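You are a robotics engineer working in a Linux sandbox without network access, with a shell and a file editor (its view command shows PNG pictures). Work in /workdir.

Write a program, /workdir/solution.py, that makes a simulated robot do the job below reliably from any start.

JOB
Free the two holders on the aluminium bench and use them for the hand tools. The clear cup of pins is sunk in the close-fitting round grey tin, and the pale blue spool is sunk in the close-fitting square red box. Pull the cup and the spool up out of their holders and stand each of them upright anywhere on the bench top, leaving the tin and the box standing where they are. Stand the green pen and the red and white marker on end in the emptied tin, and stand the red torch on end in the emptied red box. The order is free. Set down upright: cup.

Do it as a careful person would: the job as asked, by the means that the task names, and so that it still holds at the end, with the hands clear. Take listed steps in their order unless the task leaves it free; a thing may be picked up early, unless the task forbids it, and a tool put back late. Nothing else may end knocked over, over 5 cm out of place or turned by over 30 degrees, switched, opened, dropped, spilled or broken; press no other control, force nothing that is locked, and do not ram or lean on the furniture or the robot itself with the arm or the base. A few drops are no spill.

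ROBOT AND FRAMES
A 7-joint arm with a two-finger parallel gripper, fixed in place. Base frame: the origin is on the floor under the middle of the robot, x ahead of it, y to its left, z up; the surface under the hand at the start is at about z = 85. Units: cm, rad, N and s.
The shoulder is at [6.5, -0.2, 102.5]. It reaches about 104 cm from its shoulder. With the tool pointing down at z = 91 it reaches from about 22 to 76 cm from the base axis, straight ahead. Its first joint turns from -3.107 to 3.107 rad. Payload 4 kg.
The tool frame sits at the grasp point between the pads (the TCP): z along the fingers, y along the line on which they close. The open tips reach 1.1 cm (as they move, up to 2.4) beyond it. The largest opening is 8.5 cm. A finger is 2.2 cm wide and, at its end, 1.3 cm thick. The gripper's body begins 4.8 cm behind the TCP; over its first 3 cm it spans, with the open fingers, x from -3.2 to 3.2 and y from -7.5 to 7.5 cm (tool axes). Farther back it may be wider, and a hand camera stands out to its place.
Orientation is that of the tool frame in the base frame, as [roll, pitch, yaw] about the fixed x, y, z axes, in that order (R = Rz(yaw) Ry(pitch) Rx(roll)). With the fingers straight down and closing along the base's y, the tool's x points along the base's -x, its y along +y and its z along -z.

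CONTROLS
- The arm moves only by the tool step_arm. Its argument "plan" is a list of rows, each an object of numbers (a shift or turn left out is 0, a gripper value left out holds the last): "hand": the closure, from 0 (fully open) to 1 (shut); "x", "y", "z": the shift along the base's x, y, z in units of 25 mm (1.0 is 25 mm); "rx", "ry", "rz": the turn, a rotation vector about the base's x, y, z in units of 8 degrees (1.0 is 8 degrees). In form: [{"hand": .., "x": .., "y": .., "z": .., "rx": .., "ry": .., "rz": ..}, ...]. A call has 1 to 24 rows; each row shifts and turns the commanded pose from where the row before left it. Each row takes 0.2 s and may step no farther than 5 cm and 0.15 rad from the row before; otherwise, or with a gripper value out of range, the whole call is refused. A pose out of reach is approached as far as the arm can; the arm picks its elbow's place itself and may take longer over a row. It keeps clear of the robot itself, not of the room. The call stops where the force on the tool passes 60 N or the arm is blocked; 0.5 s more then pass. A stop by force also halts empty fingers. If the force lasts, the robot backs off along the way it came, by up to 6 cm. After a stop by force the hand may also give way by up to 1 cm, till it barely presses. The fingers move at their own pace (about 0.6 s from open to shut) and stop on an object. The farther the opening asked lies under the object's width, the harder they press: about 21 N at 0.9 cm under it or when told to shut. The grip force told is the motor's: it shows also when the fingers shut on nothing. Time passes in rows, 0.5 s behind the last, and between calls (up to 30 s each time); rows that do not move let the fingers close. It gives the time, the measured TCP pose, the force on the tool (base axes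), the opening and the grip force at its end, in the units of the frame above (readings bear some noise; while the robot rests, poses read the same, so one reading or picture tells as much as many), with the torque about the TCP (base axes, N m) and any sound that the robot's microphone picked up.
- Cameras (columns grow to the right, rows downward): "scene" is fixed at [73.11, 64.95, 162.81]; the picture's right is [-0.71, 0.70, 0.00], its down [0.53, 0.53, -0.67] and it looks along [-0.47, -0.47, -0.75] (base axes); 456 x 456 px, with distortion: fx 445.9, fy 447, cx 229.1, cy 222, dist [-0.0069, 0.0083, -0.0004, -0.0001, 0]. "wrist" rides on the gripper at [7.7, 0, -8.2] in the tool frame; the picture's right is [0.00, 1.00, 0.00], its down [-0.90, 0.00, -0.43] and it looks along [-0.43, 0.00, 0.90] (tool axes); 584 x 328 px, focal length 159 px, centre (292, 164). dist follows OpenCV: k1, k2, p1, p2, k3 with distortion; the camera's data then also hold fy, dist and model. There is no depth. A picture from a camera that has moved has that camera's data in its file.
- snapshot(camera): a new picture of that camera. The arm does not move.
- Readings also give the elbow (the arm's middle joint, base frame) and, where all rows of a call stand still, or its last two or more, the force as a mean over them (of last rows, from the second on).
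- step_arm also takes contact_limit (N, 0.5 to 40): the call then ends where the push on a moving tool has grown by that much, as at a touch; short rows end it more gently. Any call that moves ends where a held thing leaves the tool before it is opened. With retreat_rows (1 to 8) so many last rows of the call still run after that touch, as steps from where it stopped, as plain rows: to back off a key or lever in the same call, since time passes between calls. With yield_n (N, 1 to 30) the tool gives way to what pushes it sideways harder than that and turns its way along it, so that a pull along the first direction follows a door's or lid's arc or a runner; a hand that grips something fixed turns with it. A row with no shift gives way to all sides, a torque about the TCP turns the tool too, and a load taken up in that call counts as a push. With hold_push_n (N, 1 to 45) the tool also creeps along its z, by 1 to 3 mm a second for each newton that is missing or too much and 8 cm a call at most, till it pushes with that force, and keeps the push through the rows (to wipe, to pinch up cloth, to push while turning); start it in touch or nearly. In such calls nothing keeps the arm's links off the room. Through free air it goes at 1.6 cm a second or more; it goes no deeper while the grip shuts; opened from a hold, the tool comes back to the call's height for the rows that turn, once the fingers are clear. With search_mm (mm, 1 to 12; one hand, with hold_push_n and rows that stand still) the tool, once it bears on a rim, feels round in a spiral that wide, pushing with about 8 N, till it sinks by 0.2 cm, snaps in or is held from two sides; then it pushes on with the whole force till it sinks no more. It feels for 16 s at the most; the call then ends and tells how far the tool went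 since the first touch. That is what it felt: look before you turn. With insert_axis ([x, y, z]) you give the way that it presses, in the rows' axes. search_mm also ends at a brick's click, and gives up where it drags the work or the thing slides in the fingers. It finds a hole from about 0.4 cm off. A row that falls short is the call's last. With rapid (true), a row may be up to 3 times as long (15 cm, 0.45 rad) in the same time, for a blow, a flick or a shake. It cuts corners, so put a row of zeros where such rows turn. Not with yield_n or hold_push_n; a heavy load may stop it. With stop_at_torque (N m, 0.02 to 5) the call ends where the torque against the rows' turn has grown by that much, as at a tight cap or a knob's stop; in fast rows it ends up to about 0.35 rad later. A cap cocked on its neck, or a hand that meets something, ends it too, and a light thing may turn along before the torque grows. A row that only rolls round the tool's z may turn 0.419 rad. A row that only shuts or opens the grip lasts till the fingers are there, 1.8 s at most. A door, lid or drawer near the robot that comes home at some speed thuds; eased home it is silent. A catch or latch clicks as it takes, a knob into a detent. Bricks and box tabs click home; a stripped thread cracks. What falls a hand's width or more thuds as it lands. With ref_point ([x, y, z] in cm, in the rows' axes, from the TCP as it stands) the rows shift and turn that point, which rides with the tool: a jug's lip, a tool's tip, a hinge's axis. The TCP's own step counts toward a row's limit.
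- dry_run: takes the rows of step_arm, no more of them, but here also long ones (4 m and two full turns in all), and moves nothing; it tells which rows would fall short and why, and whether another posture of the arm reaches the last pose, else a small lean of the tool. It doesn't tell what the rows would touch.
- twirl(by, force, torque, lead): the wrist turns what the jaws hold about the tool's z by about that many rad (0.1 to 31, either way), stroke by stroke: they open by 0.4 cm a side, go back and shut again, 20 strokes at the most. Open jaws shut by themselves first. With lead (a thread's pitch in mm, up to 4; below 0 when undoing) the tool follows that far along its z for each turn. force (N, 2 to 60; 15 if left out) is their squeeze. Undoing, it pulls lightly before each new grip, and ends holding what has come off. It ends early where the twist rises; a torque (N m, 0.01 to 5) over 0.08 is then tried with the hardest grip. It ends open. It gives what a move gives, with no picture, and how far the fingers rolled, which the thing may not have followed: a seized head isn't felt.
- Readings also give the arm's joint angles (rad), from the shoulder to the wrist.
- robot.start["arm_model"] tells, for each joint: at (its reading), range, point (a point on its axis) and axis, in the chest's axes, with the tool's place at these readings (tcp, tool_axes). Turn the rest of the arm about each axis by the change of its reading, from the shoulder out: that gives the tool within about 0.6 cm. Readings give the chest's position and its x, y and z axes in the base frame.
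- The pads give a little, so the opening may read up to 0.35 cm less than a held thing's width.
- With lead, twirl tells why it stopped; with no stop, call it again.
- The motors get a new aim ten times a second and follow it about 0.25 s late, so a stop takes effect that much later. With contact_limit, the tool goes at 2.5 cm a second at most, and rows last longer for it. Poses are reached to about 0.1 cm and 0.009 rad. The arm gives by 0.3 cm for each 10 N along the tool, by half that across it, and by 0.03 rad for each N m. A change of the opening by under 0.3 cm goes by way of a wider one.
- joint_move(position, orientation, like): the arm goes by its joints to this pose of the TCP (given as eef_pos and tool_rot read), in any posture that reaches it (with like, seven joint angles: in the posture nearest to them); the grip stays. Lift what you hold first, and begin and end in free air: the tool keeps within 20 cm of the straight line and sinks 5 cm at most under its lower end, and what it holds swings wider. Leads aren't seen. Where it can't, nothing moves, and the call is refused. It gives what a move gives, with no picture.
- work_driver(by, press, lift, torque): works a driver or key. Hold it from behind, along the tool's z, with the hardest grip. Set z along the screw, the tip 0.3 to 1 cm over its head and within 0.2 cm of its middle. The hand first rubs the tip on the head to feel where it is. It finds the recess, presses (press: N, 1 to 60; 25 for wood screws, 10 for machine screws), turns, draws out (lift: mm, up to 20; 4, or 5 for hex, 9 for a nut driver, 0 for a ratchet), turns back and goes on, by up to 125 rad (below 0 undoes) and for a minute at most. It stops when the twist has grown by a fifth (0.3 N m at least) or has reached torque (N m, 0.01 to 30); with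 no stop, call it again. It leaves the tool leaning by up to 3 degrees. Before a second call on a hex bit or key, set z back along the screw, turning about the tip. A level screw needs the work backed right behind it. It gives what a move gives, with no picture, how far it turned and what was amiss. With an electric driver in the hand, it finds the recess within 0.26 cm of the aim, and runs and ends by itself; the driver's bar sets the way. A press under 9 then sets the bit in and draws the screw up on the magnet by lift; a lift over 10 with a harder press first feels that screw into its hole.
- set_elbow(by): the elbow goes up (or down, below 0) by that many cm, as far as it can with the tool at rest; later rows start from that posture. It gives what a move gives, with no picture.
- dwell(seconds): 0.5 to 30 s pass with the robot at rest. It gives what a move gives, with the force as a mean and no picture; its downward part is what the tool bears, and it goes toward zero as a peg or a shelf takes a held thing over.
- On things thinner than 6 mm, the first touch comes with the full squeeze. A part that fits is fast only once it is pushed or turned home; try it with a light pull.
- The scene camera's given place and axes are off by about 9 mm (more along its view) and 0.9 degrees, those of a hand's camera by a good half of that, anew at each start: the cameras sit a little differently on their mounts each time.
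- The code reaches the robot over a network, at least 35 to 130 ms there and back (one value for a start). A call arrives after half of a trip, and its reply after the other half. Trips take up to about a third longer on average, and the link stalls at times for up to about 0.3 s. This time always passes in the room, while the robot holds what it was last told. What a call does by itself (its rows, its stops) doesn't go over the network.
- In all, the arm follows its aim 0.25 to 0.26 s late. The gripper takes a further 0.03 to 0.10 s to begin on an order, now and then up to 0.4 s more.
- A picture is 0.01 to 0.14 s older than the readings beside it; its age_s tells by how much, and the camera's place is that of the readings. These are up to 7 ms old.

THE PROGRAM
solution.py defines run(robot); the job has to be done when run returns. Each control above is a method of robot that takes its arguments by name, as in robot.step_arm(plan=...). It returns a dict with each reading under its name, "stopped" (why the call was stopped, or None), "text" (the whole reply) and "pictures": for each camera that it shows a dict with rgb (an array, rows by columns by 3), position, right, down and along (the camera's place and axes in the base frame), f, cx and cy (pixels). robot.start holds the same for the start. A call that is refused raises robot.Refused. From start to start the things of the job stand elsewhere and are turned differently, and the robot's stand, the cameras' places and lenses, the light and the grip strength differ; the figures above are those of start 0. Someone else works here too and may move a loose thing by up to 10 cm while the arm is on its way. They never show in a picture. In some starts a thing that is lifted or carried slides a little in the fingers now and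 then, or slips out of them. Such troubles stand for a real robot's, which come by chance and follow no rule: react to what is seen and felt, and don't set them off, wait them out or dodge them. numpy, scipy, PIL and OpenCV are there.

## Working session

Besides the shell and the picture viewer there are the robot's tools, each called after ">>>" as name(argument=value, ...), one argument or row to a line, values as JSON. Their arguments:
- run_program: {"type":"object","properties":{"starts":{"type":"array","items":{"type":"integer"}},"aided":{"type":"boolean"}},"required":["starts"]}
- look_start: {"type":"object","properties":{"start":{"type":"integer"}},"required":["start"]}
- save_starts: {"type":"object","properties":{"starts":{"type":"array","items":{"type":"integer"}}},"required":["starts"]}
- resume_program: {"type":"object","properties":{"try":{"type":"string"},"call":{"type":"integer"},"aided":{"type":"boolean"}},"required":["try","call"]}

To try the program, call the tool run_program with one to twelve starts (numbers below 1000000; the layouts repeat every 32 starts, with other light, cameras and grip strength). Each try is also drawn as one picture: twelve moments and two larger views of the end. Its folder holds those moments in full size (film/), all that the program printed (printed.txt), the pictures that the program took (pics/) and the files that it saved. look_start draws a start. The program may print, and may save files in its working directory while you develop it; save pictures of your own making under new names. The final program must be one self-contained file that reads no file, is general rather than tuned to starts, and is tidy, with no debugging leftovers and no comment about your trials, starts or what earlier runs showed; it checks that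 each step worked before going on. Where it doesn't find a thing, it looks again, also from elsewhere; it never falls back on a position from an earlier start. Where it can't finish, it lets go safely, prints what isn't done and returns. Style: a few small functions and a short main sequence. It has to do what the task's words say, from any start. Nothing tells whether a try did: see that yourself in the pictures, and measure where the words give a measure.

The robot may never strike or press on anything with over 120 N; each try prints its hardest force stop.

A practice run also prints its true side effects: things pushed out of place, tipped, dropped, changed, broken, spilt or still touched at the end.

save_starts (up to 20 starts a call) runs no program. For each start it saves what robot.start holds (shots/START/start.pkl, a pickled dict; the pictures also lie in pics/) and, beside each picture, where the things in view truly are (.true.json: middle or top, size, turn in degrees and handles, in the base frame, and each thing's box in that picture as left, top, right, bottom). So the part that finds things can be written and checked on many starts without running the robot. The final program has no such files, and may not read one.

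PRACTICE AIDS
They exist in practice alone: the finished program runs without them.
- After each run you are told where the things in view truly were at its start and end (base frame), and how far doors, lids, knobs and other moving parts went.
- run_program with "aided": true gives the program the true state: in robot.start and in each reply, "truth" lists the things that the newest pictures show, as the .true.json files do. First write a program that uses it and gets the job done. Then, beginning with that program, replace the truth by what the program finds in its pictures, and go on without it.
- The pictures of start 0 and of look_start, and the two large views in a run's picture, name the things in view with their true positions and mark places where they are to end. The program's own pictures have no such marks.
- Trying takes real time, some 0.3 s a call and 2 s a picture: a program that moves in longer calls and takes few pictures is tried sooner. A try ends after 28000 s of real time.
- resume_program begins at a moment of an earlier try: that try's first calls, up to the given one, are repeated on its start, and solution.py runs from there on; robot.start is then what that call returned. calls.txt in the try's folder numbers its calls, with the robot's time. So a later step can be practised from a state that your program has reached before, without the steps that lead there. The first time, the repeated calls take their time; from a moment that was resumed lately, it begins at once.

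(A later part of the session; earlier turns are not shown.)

>>> run_program(
  starts=[128,129,130,131,132,133,134,135,136,137,138,139],
)

```text
start 128: the program ran to its end; ended at 346 s after 180 calls; force stops 0; side effects: none; picture: runs/032_start128/film.png
truly, at the start (base frame, cm): pin cup middle [33.6, 37.1, 89.7], turned -45.0 degrees; aluminium bench top top [47.0, 36.9, 85.0], turned -45.0 degrees; sleeving spool middle [49.1, 31.5, 90.1], turned -45.0 degrees; marker pen middle [16.0, 47.5, 85.9], turned 16.0 degrees; scrap tin middle [33.6, 37.1, 88.5], turned -45.0 degrees; pen middle [2.0, 40.2, 85.5], turned 68.0 degrees; torch middle [55.6, 7.7, 87.2], turned -169.0 degrees; reject box middle [49.1, 31.5, 87.9], turned -45.0 degrees
truly, at the end (base frame, cm): pin cup middle [42.0, 52.0, 89.3], turned -43.0 degrees; aluminium bench top top [47.0, 36.9, 85.0], turned -45.0 degrees; sleeving spool middle [63.1, 27.7, 89.7], turned -52.0 degrees; marker pen middle [34.2, 36.1, 92.1], turned 92.0 degrees; scrap tin middle [33.2, 37.7, 88.5], turned -46.0 degrees; pen middle [31.8, 40.4, 92.4], turned 120.0 degrees; torch middle [49.0, 31.6, 93.6], turned 127.0 degrees; reject box middle [49.1, 31.5, 87.9], turned -45.0 degrees; pressed parts dish middle [72.5, 1.8, 85.4], turned -45.0 degrees
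truly, parts that move: hopper lid turns from 0 (shut) to 112 (open) degrees: -0 at the start, -0 to -0 on the way, -0 at the end; shake button slides from 0 (shut) to 4 (open) mm: -0 at the start, -0 to -0 on the way, -0 at the end; feed button slides from 0 (shut) to 4 (open) mm: -0 at the start, -0 to -0 on the way, -0 at the end; backlight button slides from 0 (shut) to 4 (open) mm: -0 at the start, -0 to -0 on the way, -0 at the end
marker: it slipped out of the fingers
Done.

start 129: the program ran to its end; ended at 379 s after 178 calls; force stops 0; side effects: none; picture: runs/032_start129/film.png
truly, at the start (base frame, cm): pin cup middle [35.2, 21.1, 89.7], turned -45.0 degrees; aluminium bench top top [43.5, 40.5, 85.0], turned -45.0 degrees; sleeving spool middle [50.8, 15.4, 90.1], turned -45.0 degrees; marker pen middle [45.9, 45.5, 85.9], turned -3.0 degrees; scrap tin middle [35.2, 21.1, 88.5], turned -45.0 degrees; pen middle [13.9, 38.7, 85.5], turned -28.0 degrees; torch middle [30.2, 9.7, 87.2], turned -65.0 degrees; reject box middle [50.8, 15.4, 87.9], turned -45.0 degrees
truly, at the end (base frame, cm): pin cup middle [38.3, 33.3, 89.3], turned -35.0 degrees; aluminium bench top top [43.5, 40.5, 85.0], turned -45.0 degrees; sleeving spool middle [62.6, 27.4, 89.7], turned -39.0 degrees; marker pen middle [35.5, 20.0, 92.1], turned 109.0 degrees; scrap tin middle [34.9, 21.5, 88.5], turned -45.0 degrees; pen middle [33.5, 24.1, 92.4], turned 121.0 degrees; torch middle [50.8, 15.1, 93.6], turned 99.0 degrees; reject box middle [50.7, 15.4, 87.9], turned -45.0 degrees; hopper lid middle [13.3, 71.7, 99.0], turned to -0.0 degrees (shut 0.0, open 112.0); shake button middle [-0.5, 72.5, 88.4], slid to -0.0 (shut 0.0, open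 0.4)
truly, parts that move: hopper lid turns from 0 (shut) to 112 (open) degrees: -0 at the start, -0 to -0 on the way, -0 at the end; shake button slides from 0 (shut) to 4 (open) mm: -0 at the start, -0 to -0 on the way, -0 at the end; backlight button slides from 0 (shut) to 4 (open) mm: -0 at the start, -0 to -0 on the way, -0 at the end; feed button slides from 0 (shut) to 4 (open) mm: -0 at the start, -0 to -0 on the way, -0 at the end
marker: it slipped out of the fingers
Done.

start 130: the program ran to its end; ended at 374 s after 190 calls; force stops 0; side effects: none; picture: runs/032_start130/film.png
truly, at the start (base frame, cm): pin cup middle [33.6, 37.1, 89.7], turned -45.0 degrees; aluminium bench top top [39.9, 44.0, 85.0], turned -45.0 degrees; sleeving spool middle [49.2, 31.4, 90.1], turned -45.0 degrees; marker pen middle [42.0, 61.0, 85.9], turned 47.0 degrees; scrap tin middle [33.6, 37.1, 88.5], turned -45.0 degrees; pen middle [2.0, 46.3, 85.5], turned 43.0 degrees; torch middle [26.4, 19.4, 87.2], turned 113.0 degrees; reject box middle [49.2, 31.4, 87.9], turned -45.0 degrees; hopper lid middle [9.7, 75.2, 99.0], turned to -0.0 degrees (shut 0.0, open 112.0); backlight button middle [-1.7, 73.8, 88.4], slid to -0.0 (shut 0.0, open 0.4)
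truly, at the end (base frame, cm): pin cup middle [45.8, 49.2, 89.3], turned -48.0 degrees; aluminium bench top top [39.9, 44.0, 85.0], turned -45.0 degrees; sleeving spool middle [66.3, 21.4, 89.7], turned -61.0 degrees; marker pen middle [34.4, 35.8, 92.1], turned 120.0 degrees; scrap tin middle [33.3, 37.5, 88.5], turned -46.0 degrees; pen middle [31.8, 40.0, 92.4], turned 117.0 degrees; torch middle [49.2, 31.4, 93.6], turned 114.0 degrees; reject box middle [49.0, 31.4, 87.9], turned -45.0 degrees; pressed parts dish middle [65.4, 8.9, 85.4], turned -45.0 degrees
truly, parts that move: hopper lid turns from 0 (shut) to 112 (open) degrees: -0 at the start, -0 to -0 on the way, -0 at the end; backlight button slides from 0 (shut) to 4 (open) mm: -0 at the start, -0 to -0 on the way, -0 at the end; shake button slides from 0 (shut) to 4 (open) mm: -0 at the start, -0 to -0 on the way, -0 at the end; feed button slides from 0 (shut) to 4 (open) mm: -0 at the start, -0 to -0 on the way, -0 at the end
marker: its top end is hard to get at, so it is laid down and taken anew
Done.

start 131: the program ran to its end; ended at 495 s after 228 calls; force stops 0; side effects: none; picture: runs/032_start131/film.png
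truly, at the start (base frame, cm): pin cup middle [36.8, 41.0, 89.7], turned -45.0 degrees; aluminium bench top top [47.0, 44.0, 85.0], turned -45.0 degrees; sleeving spool middle [52.3, 35.4, 90.1], turned -45.0 degrees; marker pen middle [21.2, 37.5, 85.9], turned -159.0 degrees; scrap tin middle [36.8, 41.0, 88.5], turned -45.0 degrees; pen middle [3.5, 49.6, 85.5], turned 62.0 degrees; torch middle [36.6, 20.0, 87.2], turned 79.0 degrees; reject box middle [52.3, 35.4, 87.9], turned -45.0 degrees
truly, at the end (base frame, cm): pin cup middle [22.5, 55.1, 89.3], turned -29.0 degrees; aluminium bench top top [47.0, 44.0, 85.0], turned -45.0 degrees; sleeving spool middle [52.7, 12.5, 89.7], turned -71.0 degrees; marker pen middle [37.7, 39.8, 92.1], turned 122.0 degrees; scrap tin middle [36.7, 41.2, 88.5], turned -45.0 degrees; pen middle [35.3, 43.9, 92.4], turned 118.0 degrees; torch middle [52.5, 35.5, 93.6], turned -21.0 degrees; reject box middle [52.5, 35.6, 87.9], turned -45.0 degrees; pressed parts dish middle [72.5, 8.9, 85.4], turned -45.0 degrees
truly, parts that move: hopper lid turns from 0 (shut) to 112 (open) degrees: -0 at the start, -0 to -0 on the way, -0 at the end; backlight button slides from 0 (shut) to 4 (open) mm: -0 at the start, -0 to -0 on the way, -0 at the end; shake button slides from 0 (shut) to 4 (open) mm: -0 at the start, -0 to -0 on the way, -0 at the end; feed button slides from 0 (shut) to 4 (open) mm: -0 at the start, -0 to -0 on the way, -0 at the end
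spool: it slipped out of the fingers
spool: the box was not seen in its place
pen: it slipped out of the fingers
Done.

start 132: the program ran to its end; ended at 398 s after 196 calls; force stops 0; side effects: none; picture: runs/032_start132/film.png
truly, at the start (base frame, cm): pin cup middle [48.5, 27.3, 89.7], turned -45.0 degrees; aluminium bench top top [47.0, 36.9, 85.0], turned -45.0 degrees; sleeving spool middle [64.1, 21.7, 90.1], turned -45.0 degrees; marker pen middle [32.6, 64.9, 85.9], turned -85.0 degrees; scrap tin middle [48.5, 27.3, 88.5], turned -45.0 degrees; pen middle [14.1, 44.7, 85.5], turned -44.0 degrees; torch middle [61.7, 0.7, 87.2], turned -31.0 degrees; reject box middle [64.1, 21.7, 87.9], turned -45.0 degrees
truly, at the end (base frame, cm): pin cup middle [29.1, 22.2, 89.3], turned -39.0 degrees; aluminium bench top top [47.0, 36.9, 85.0], turned -45.0 degrees; sleeving spool middle [67.0, 9.4, 89.7], turned -51.0 degrees; marker pen middle [48.6, 26.9, 92.1], turned 106.0 degrees; scrap tin middle [48.2, 28.0, 88.5], turned -47.0 degrees; pen middle [47.5, 30.9, 92.4], turned 93.0 degrees; torch middle [63.4, 21.6, 93.6], turned 25.0 degrees; reject box middle [63.9, 21.5, 87.9], turned -46.0 degrees; hopper lid middle [16.8, 68.2, 99.0], turned to -0.0 degrees (shut 0.0, open 112.0); turning post middle [47.6, 72.1, 89.3], turned -45.0 degrees
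truly, parts that move: hopper lid turns from 0 (shut) to 112 (open) degrees: -0 at the start, -0 to -0 on the way, -0 at the end; shake button slides from 0 (shut) to 4 (open) mm: -0 at the start, -0 to -0 on the way, -0 at the end; feed button slides from 0 (shut) to 4 (open) mm: -0 at the start, -0 to -0 on the way, -0 at the end; backlight button slides from 0 (shut) to 4 (open) mm: -0 at the start, -0 to -0 on the way, -0 at the end
spool: it slipped out of the fingers
spool: it slipped out of the fingers
Done.

start 133: the program ran to its end; ended at 437 s after 205 calls; force stops 0; side effects: none; picture: runs/032_start133/film.png
truly, at the start (base frame, cm): pin cup middle [50.5, 27.3, 89.7], turned -45.0 degrees; aluminium bench top top [47.0, 44.0, 85.0], turned -45.0 degrees; sleeving spool middle [66.0, 21.7, 90.1], turned -45.0 degrees; marker pen middle [51.1, 48.5, 85.9], turned 57.0 degrees; scrap tin middle [50.5, 27.3, 88.5], turned -45.0 degrees; pen middle [39.2, 35.5, 85.5], turned 157.0 degrees; torch middle [63.9, -13.8, 87.2], turned -156.0 degrees; reject box middle [66.0, 21.7, 87.9], turned -45.0 degrees; pressed parts dish middle [72.5, 8.9, 85.4], turned -45.0 degrees
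truly, at the end (base frame, cm): pin cup middle [34.1, 22.8, 89.3], turned -37.0 degrees; aluminium bench top top [47.0, 44.0, 85.0], turned -45.0 degrees; sleeving spool middle [54.3, 1.7, 89.7], turned -63.0 degrees; marker pen middle [50.9, 26.4, 92.1], turned 110.0 degrees; scrap tin middle [50.2, 28.3, 88.5], turned -48.0 degrees; pen middle [49.5, 31.2, 92.5], turned 112.0 degrees; torch middle [66.0, 21.2, 93.6], turned 102.0 degrees; reject box middle [66.0, 21.7, 87.9], turned -45.0 degrees; hopper lid middle [16.8, 75.2, 99.0], turned to -0.0 degrees (shut 0.0, open 112.0)
truly, parts that move: hopper lid turns from 0 (shut) to 112 (open) degrees: -0 at the start, -0 to -0 on the way, -0 at the end; shake button slides from 0 (shut) to 4 (open) mm: -0 at the start, -0 to -0 on the way, -0 at the end; feed button slides from 0 (shut) to 4 (open) mm: -0 at the start, -0 to -0 on the way, -0 at the end; backlight button slides from 0 (shut) to 4 (open) mm: -0 at the start, -0 to -0 on the way, -0 at the end
spool: the box was not seen in its place
marker: its top end is hard to get at, so it is laid down and taken anew
Done.

start 134: the program ran to its end; ended at 296 s after 150 calls; force stops 0; side effects: none; picture: runs/032_start134/film.png
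truly, at the start (base frame, cm): pin cup middle [41.6, 27.5, 89.7], turned -45.0 degrees; aluminium bench top top [47.0, 44.0, 85.0], turned -45.0 degrees; sleeving spool middle [57.1, 21.8, 90.1], turned -45.0 degrees; marker pen middle [35.3, 59.4, 85.9], turned 161.0 degrees; scrap tin middle [41.6, 27.5, 88.5], turned -45.0 degrees; pen middle [17.2, 32.3, 85.5], turned 86.0 degrees; torch middle [46.9, 14.5, 87.2], turned 176.0 degrees; reject box middle [57.1, 21.8, 87.9], turned -45.0 degrees
truly, at the end (base frame, cm): pin cup middle [53.7, 39.4, 89.3], turned -43.0 degrees; aluminium bench top top [47.0, 44.0, 85.0], turned -45.0 degrees; sleeving spool middle [63.2, 32.7, 89.7], turned -38.0 degrees; marker pen middle [41.8, 26.9, 92.1], turned 105.0 degrees; scrap tin middle [41.4, 27.8, 88.5], turned -45.0 degrees; pen middle [40.0, 30.5, 92.4], turned 121.0 degrees; torch middle [57.0, 21.6, 93.6], turned 103.0 degrees; reject box middle [57.1, 21.8, 87.9], turned -45.0 degrees; hopper lid middle [16.8, 75.2, 99.0], turned to -0.0 degrees (shut 0.0, open 112.0); backlight button middle [5.4, 73.8, 88.4], slid to -0.0 (shut 0.0, open 0.4); shake button middle [3.1, 76.1, 88.4], slid to -0.0 (shut 0.0, open 0.4); feed button middle [0.8, 78.4, 88.4], slid to -0.0 (shut 0.0, open 0.4)
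truly, parts that move: hopper lid turns from 0 (shut) to 112 (open) degrees: -0 at the start, -0 to -0 on the way, -0 at the end; backlight button slides from 0 (shut) to 4 (open) mm: -0 at the start, -0 to -0 on the way, -0 at the end; shake button slides from 0 (shut) to 4 (open) mm: -0 at the start, -0 to -0 on the way, -0 at the end; feed button slides from 0 (shut) to 4 (open) mm: -0 at the start, -0 to -0 on the way, -0 at the end
Done.

start 135: the program ran to its end; ended at 365 s after 188 calls; force stops 0; side effects: none; picture: runs/032_start135/film.png
truly, at the start (base frame, cm): pin cup middle [42.4, 35.4, 89.7], turned -45.0 degrees; aluminium bench top top [50.5, 40.5, 85.0], turned -45.0 degrees; sleeving spool middle [58.0, 29.7, 90.1], turned -45.0 degrees; marker pen middle [47.8, 55.5, 85.9], turned -177.0 degrees; scrap tin middle [42.4, 35.4, 88.5], turned -45.0 degrees; pen middle [29.3, 44.4, 85.5], turned -97.0 degrees; torch middle [31.0, 14.9, 87.2], turned 13.0 degrees; reject box middle [58.0, 29.7, 87.9], turned -45.0 degrees; hopper lid middle [20.3, 71.7, 99.0], turned to -0.0 degrees (shut 0.0, open 112.0)
truly, at the end (base frame, cm): pin cup middle [51.2, 44.3, 89.3], turned -45.0 degrees; aluminium bench top top [50.5, 40.5, 85.0], turned -45.0 degrees; sleeving spool middle [52.2, 7.7, 89.7], turned -66.0 degrees; marker pen middle [43.0, 35.0, 92.1], turned 112.0 degrees; scrap tin middle [42.2, 35.8, 88.5], turned -44.0 degrees; pen middle [40.9, 38.5, 92.4], turned 127.0 degrees; torch middle [58.2, 29.7, 93.6], turned 114.0 degrees; reject box middle [58.0, 29.8, 87.9], turned -45.0 degrees; hopper lid middle [20.3, 71.7, 99.0], turned to -0.0 degrees (shut 0.0, open 112.0); backlight button middle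 [8.9, 70.2, 88.4], slid to -0.0 (shut 0.0, open 0.4); shake button middle [6.6, 72.6, 88.4], slid to -0.0 (shut 0.0, open 0.4); feed button middle [4.3, 74.9, 88.4], slid to -0.0 (shut 0.0, open 0.4)
truly, parts that move: hopper lid turns from 0 (shut) to 112 (open) degrees: -0 at the start, -0 to -0 on the way, -0 at the end; backlight button slides from 0 (shut) to 4 (open) mm: -0 at the start, -0 to -0 on the way, -0 at the end; shake button slides from 0 (shut) to 4 (open) mm: -0 at the start, -0 to -0 on the way, -0 at the end; feed button slides from 0 (shut) to 4 (open) mm: -0 at the start, -0 to -0 on the way, -0 at the end
pen: it slipped out of the fingers
Done.

start 136: the program ran to its end; ended at 283 s after 150 calls; force stops 0; side effects: none; picture: runs/032_start136/film.png
truly, at the start (base frame, cm): pin cup middle [52.4, 38.3, 89.7], turned -45.0 degrees; aluminium bench top top [47.0, 44.0, 85.0], turned -45.0 degrees; sleeving spool middle [67.9, 32.6, 90.1], turned -45.0 degrees; marker pen middle [25.7, 37.0, 85.9], turned -138.0 degrees; scrap tin middle [52.4, 38.3, 88.5], turned -45.0 degrees; pen middle [16.5, 52.7, 85.5], turned -135.0 degrees; torch middle [61.9, 16.4, 87.2], turned 20.0 degrees; reject box middle [67.9, 32.6, 87.9], turned -45.0 degrees
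truly, at the end (base frame, cm): pin cup middle [38.4, 52.6, 89.3], turned -26.0 degrees; aluminium bench top top [47.0, 44.0, 85.0], turned -45.0 degrees; sleeving spool middle [45.6, 26.8, 89.7], turned -40.0 degrees; marker pen middle [52.8, 37.3, 92.1], turned 109.0 degrees; scrap tin middle [52.3, 38.8, 88.5], turned -46.0 degrees; pen middle [51.7, 41.7, 92.4], turned 105.0 degrees; torch middle [67.9, 32.4, 93.6], turned 100.0 degrees; reject box middle [67.9, 32.6, 87.9], turned -45.0 degrees; hopper lid middle [16.8, 75.2, 99.0], turned to -0.0 degrees (shut 0.0, open 112.0); backlight button middle [5.4, 73.8, 88.4], slid to -0.0 (shut 0.0, open 0.4); shake button middle [3.1, 76.1, 88.4], slid to -0.0 (shut 0.0, open 0.4); feed button middle [0.8, 78.4, 88.4], slid to -0.0 (shut 0.0, open 0.4)
truly, parts that move: hopper lid turns from 0 (shut) to 112 (open) degrees: -0 at the start, -0 to -0 on the way, -0 at the end; backlight button slides from 0 (shut) to 4 (open) mm: -0 at the start, -0 to -0 on the way, -0 at the end; shake button slides from 0 (shut) to 4 (open) mm: -0 at the start, -0 to -0 on the way, -0 at the end; feed button slides from 0 (shut) to 4 (open) mm: -0 at the start, -0 to -0 on the way, -0 at the end
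Done.

start 137: the program ran to its end; ended at 364 s after 184 calls; force stops 0; side effects: none; picture: runs/032_start137/film.png
truly, at the start (base frame, cm): pin cup middle [42.4, 35.4, 89.7], turned -45.0 degrees; aluminium bench top top [47.0, 44.0, 85.0], turned -45.0 degrees; sleeving spool middle [58.0, 29.7, 90.1], turned -45.0 degrees; marker pen middle [44.9, 60.6, 85.9], turned 120.0 degrees; scrap tin middle [42.4, 35.4, 88.5], turned -45.0 degrees; pen middle [25.7, 30.5, 85.5], turned 82.0 degrees; torch middle [62.7, -5.1, 87.2], turned 8.0 degrees; reject box middle [58.0, 29.7, 87.9], turned -45.0 degrees; pressed parts dish middle [72.5, 8.9, 85.4], turned -45.0 degrees
truly, at the end (base frame, cm): pin cup middle [48.3, 13.2, 89.3], turned -72.0 degrees; aluminium bench top top [47.0, 44.0, 85.0], turned -45.0 degrees; sleeving spool middle [47.3, 23.4, 89.7], turned -45.0 degrees; marker pen middle [43.0, 34.3, 92.1], turned 124.0 degrees; scrap tin middle [42.2, 35.7, 88.5], turned -45.0 degrees; pen middle [40.7, 38.3, 92.4], turned 107.0 degrees; torch middle [57.9, 30.0, 93.6], turned -35.0 degrees; reject box middle [58.0, 29.7, 87.9], turned -45.0 degrees; hopper lid middle [16.8, 75.2, 99.0], turned to -0.0 degrees (shut 0.0, open 112.0); backlight button middle [5.4, 73.8, 88.4], slid to -0.0 (shut 0.0, open 0.4)
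truly, parts that move: hopper lid turns from 0 (shut) to 112 (open) degrees: -0 at the start, -0 to -0 on the way, -0 at the end; backlight button slides from 0 (shut) to 4 (open) mm: -0 at the start, -0 to -0 on the way, -0 at the end; shake button slides from 0 (shut) to 4 (open) mm: -0 at the start, -0 to -0 on the way, -0 at the end; feed button slides from 0 (shut) to 4 (open) mm: -0 at the start, -0 to -0 on the way, -0 at the end
marker: its top end is hard to get at, so it is laid down and taken anew
Done.

start 138: the program ran to its end; ended at 272 s after 146 calls; force stops 0; side effects: none; picture: runs/032_start138/film.png
truly, at the start (base frame, cm): pin cup middle [38.2, 24.1, 89.7], turned -45.0 degrees; aluminium bench top top [47.0, 44.0, 85.0], turned -45.0 degrees; sleeving spool middle [53.7, 18.4, 90.1], turned -45.0 degrees; marker pen middle [32.9, 51.8, 85.9], turned -142.0 degrees; scrap tin middle [38.2, 24.1, 88.5], turned -45.0 degrees; pen middle [14.7, 34.1, 85.5], turned -56.0 degrees; torch middle [43.8, 5.0, 87.2], turned 90.0 degrees; reject box middle [53.7, 18.4, 87.9], turned -45.0 degrees; hopper lid middle [16.8, 75.2, 99.0], turned to -0.0 degrees (shut 0.0, open 112.0)
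truly, at the end (base frame, cm): pin cup middle [42.4, 40.6, 89.3], turned -34.0 degrees; aluminium bench top top [47.0, 44.0, 85.0], turned -45.0 degrees; sleeving spool middle [63.7, 1.1, 89.7], turned -65.0 degrees; marker pen middle [38.5, 23.1, 92.1], turned 108.0 degrees; scrap tin middle [37.9, 24.8, 88.5], turned -47.0 degrees; pen middle [37.1, 27.7, 92.4], turned 115.0 degrees; torch middle [53.9, 18.2, 93.6], turned 99.0 degrees; reject box middle [53.7, 18.4, 87.9], turned -45.0 degrees; hopper lid middle [16.8, 75.2, 99.0], turned to -0.0 degrees (shut 0.0, open 112.0); backlight button middle [5.4, 73.8, 88.4], slid to -0.0 (shut 0.0, open 0.4); shake button middle [3.1, 76.1, 88.4], slid to -0.0 (shut 0.0, open 0.4); feed button middle [0.8, 78.4, 88.4], slid to -0.0 (shut 0.0, open 0.4)
truly, parts that move: hopper lid turns from 0 (shut) to 112 (open) degrees: -0 at the start, -0 to -0 on the way, -0 at the end; backlight button slides from 0 (shut) to 4 (open) mm: -0 at the start, -0 to -0 on the way, -0 at the end; shake button slides from 0 (shut) to 4 (open) mm: -0 at the start, -0 to -0 on the way, -0 at the end; feed button slides from 0 (shut) to 4 (open) mm: -0 at the start, -0 to -0 on the way, -0 at the end
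Done.

start 139: the program ran to its end; ended at 411 s after 203 calls; force stops 0; side effects: none; picture: runs/032_start139/film.png
truly, at the start (base frame, cm): pin cup middle [40.2, 30.5, 89.7], turned -45.0 degrees; aluminium bench top top [43.5, 40.5, 85.0], turned -45.0 degrees; sleeving spool middle [55.8, 24.8, 90.1], turned -45.0 degrees; marker pen middle [36.7, 56.9, 85.9], turned 1.0 degrees; scrap tin middle [40.2, 30.5, 88.5], turned -45.0 degrees; pen middle [24.6, 18.0, 85.5], turned 40.0 degrees; torch middle [43.4, -0.7, 87.2], turned -141.0 degrees; reject box middle [55.8, 24.8, 87.9], turned -45.0 degrees
truly, at the end (base frame, cm): pin cup middle [22.8, 40.5, 89.3], turned -20.0 degrees; aluminium bench top top [43.5, 40.5, 85.0], turned -45.0 degrees; sleeving spool middle [56.0, 41.8, 89.7], turned -32.0 degrees; marker pen middle [40.8, 29.2, 92.1], turned 108.0 degrees; scrap tin middle [40.1, 30.9, 88.5], turned -47.0 degrees; pen middle [39.4, 33.9, 92.4], turned 109.0 degrees; torch middle [55.8, 24.8, 93.6], turned 100.0 degrees; reject box middle [55.9, 25.0, 87.9], turned -45.0 degrees; hopper lid middle [13.3, 71.7, 99.0], turned to -0.0 degrees (shut 0.0, open 112.0); shake button middle [-0.5, 72.5, 88.4], slid to -0.0 (shut 0.0, open 0.4)
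truly, parts that move: hopper lid turns from 0 (shut) to 112 (open) degrees: -0 at the start, -0 to -0 on the way, -0 at the end; shake button slides from 0 (shut) to 4 (open) mm: -0 at the start, -0 to -0 on the way, -0 at the end
torch: it seems to have shifted in the fingers, so it is laid down and taken anew
Done.
```

View /workdir/runs/032_start131/film.png

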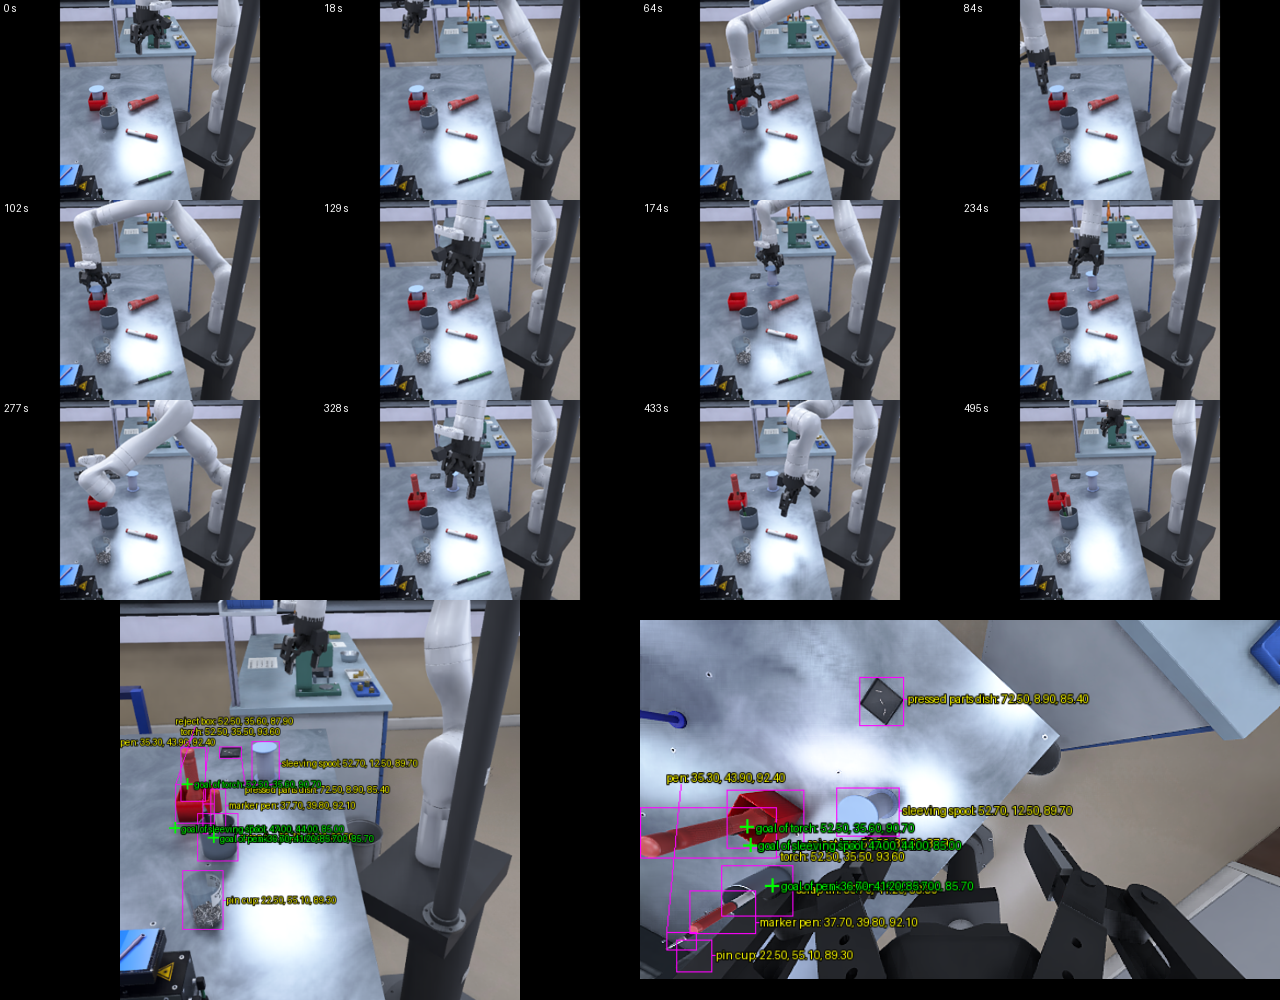

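View /workdir/runs/032_start132/film.png

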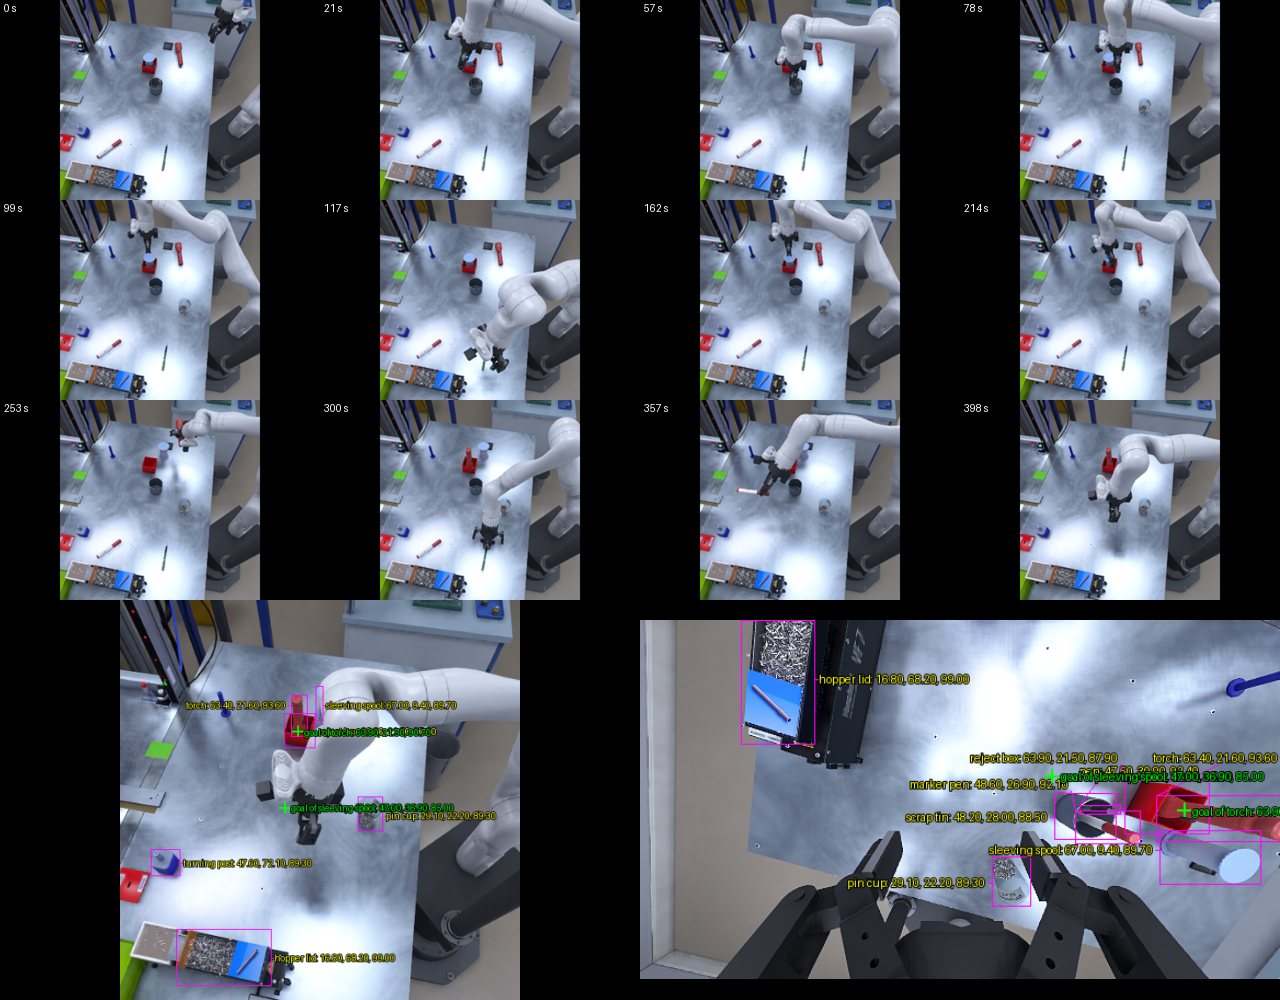

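```bash
cd /workdir && cmp solution.py runs/032_start139/solution.py && cmp solution.py core.py && echo "tested file in place"; grep -c -i -E "truth|pickle|open\(|imwrite|imread|_log" solution.py; grep -c slipped runs/032_*/printed.txt
```

```text
tested file in place
0
runs/032_start128/printed.txt:1
runs/032_start129/printed.txt:1
runs/032_start130/printed.txt:0
runs/032_start131/printed.txt:2
runs/032_start132/printed.txt:2
runs/032_start133/printed.txt:0
runs/032_start134/printed.txt:0
runs/032_start135/printed.txt:1
runs/032_start136/printed.txt:0
runs/032_start137/printed.txt:0
runs/032_start138/printed.txt:0
runs/032_start139/printed.txt:0
```

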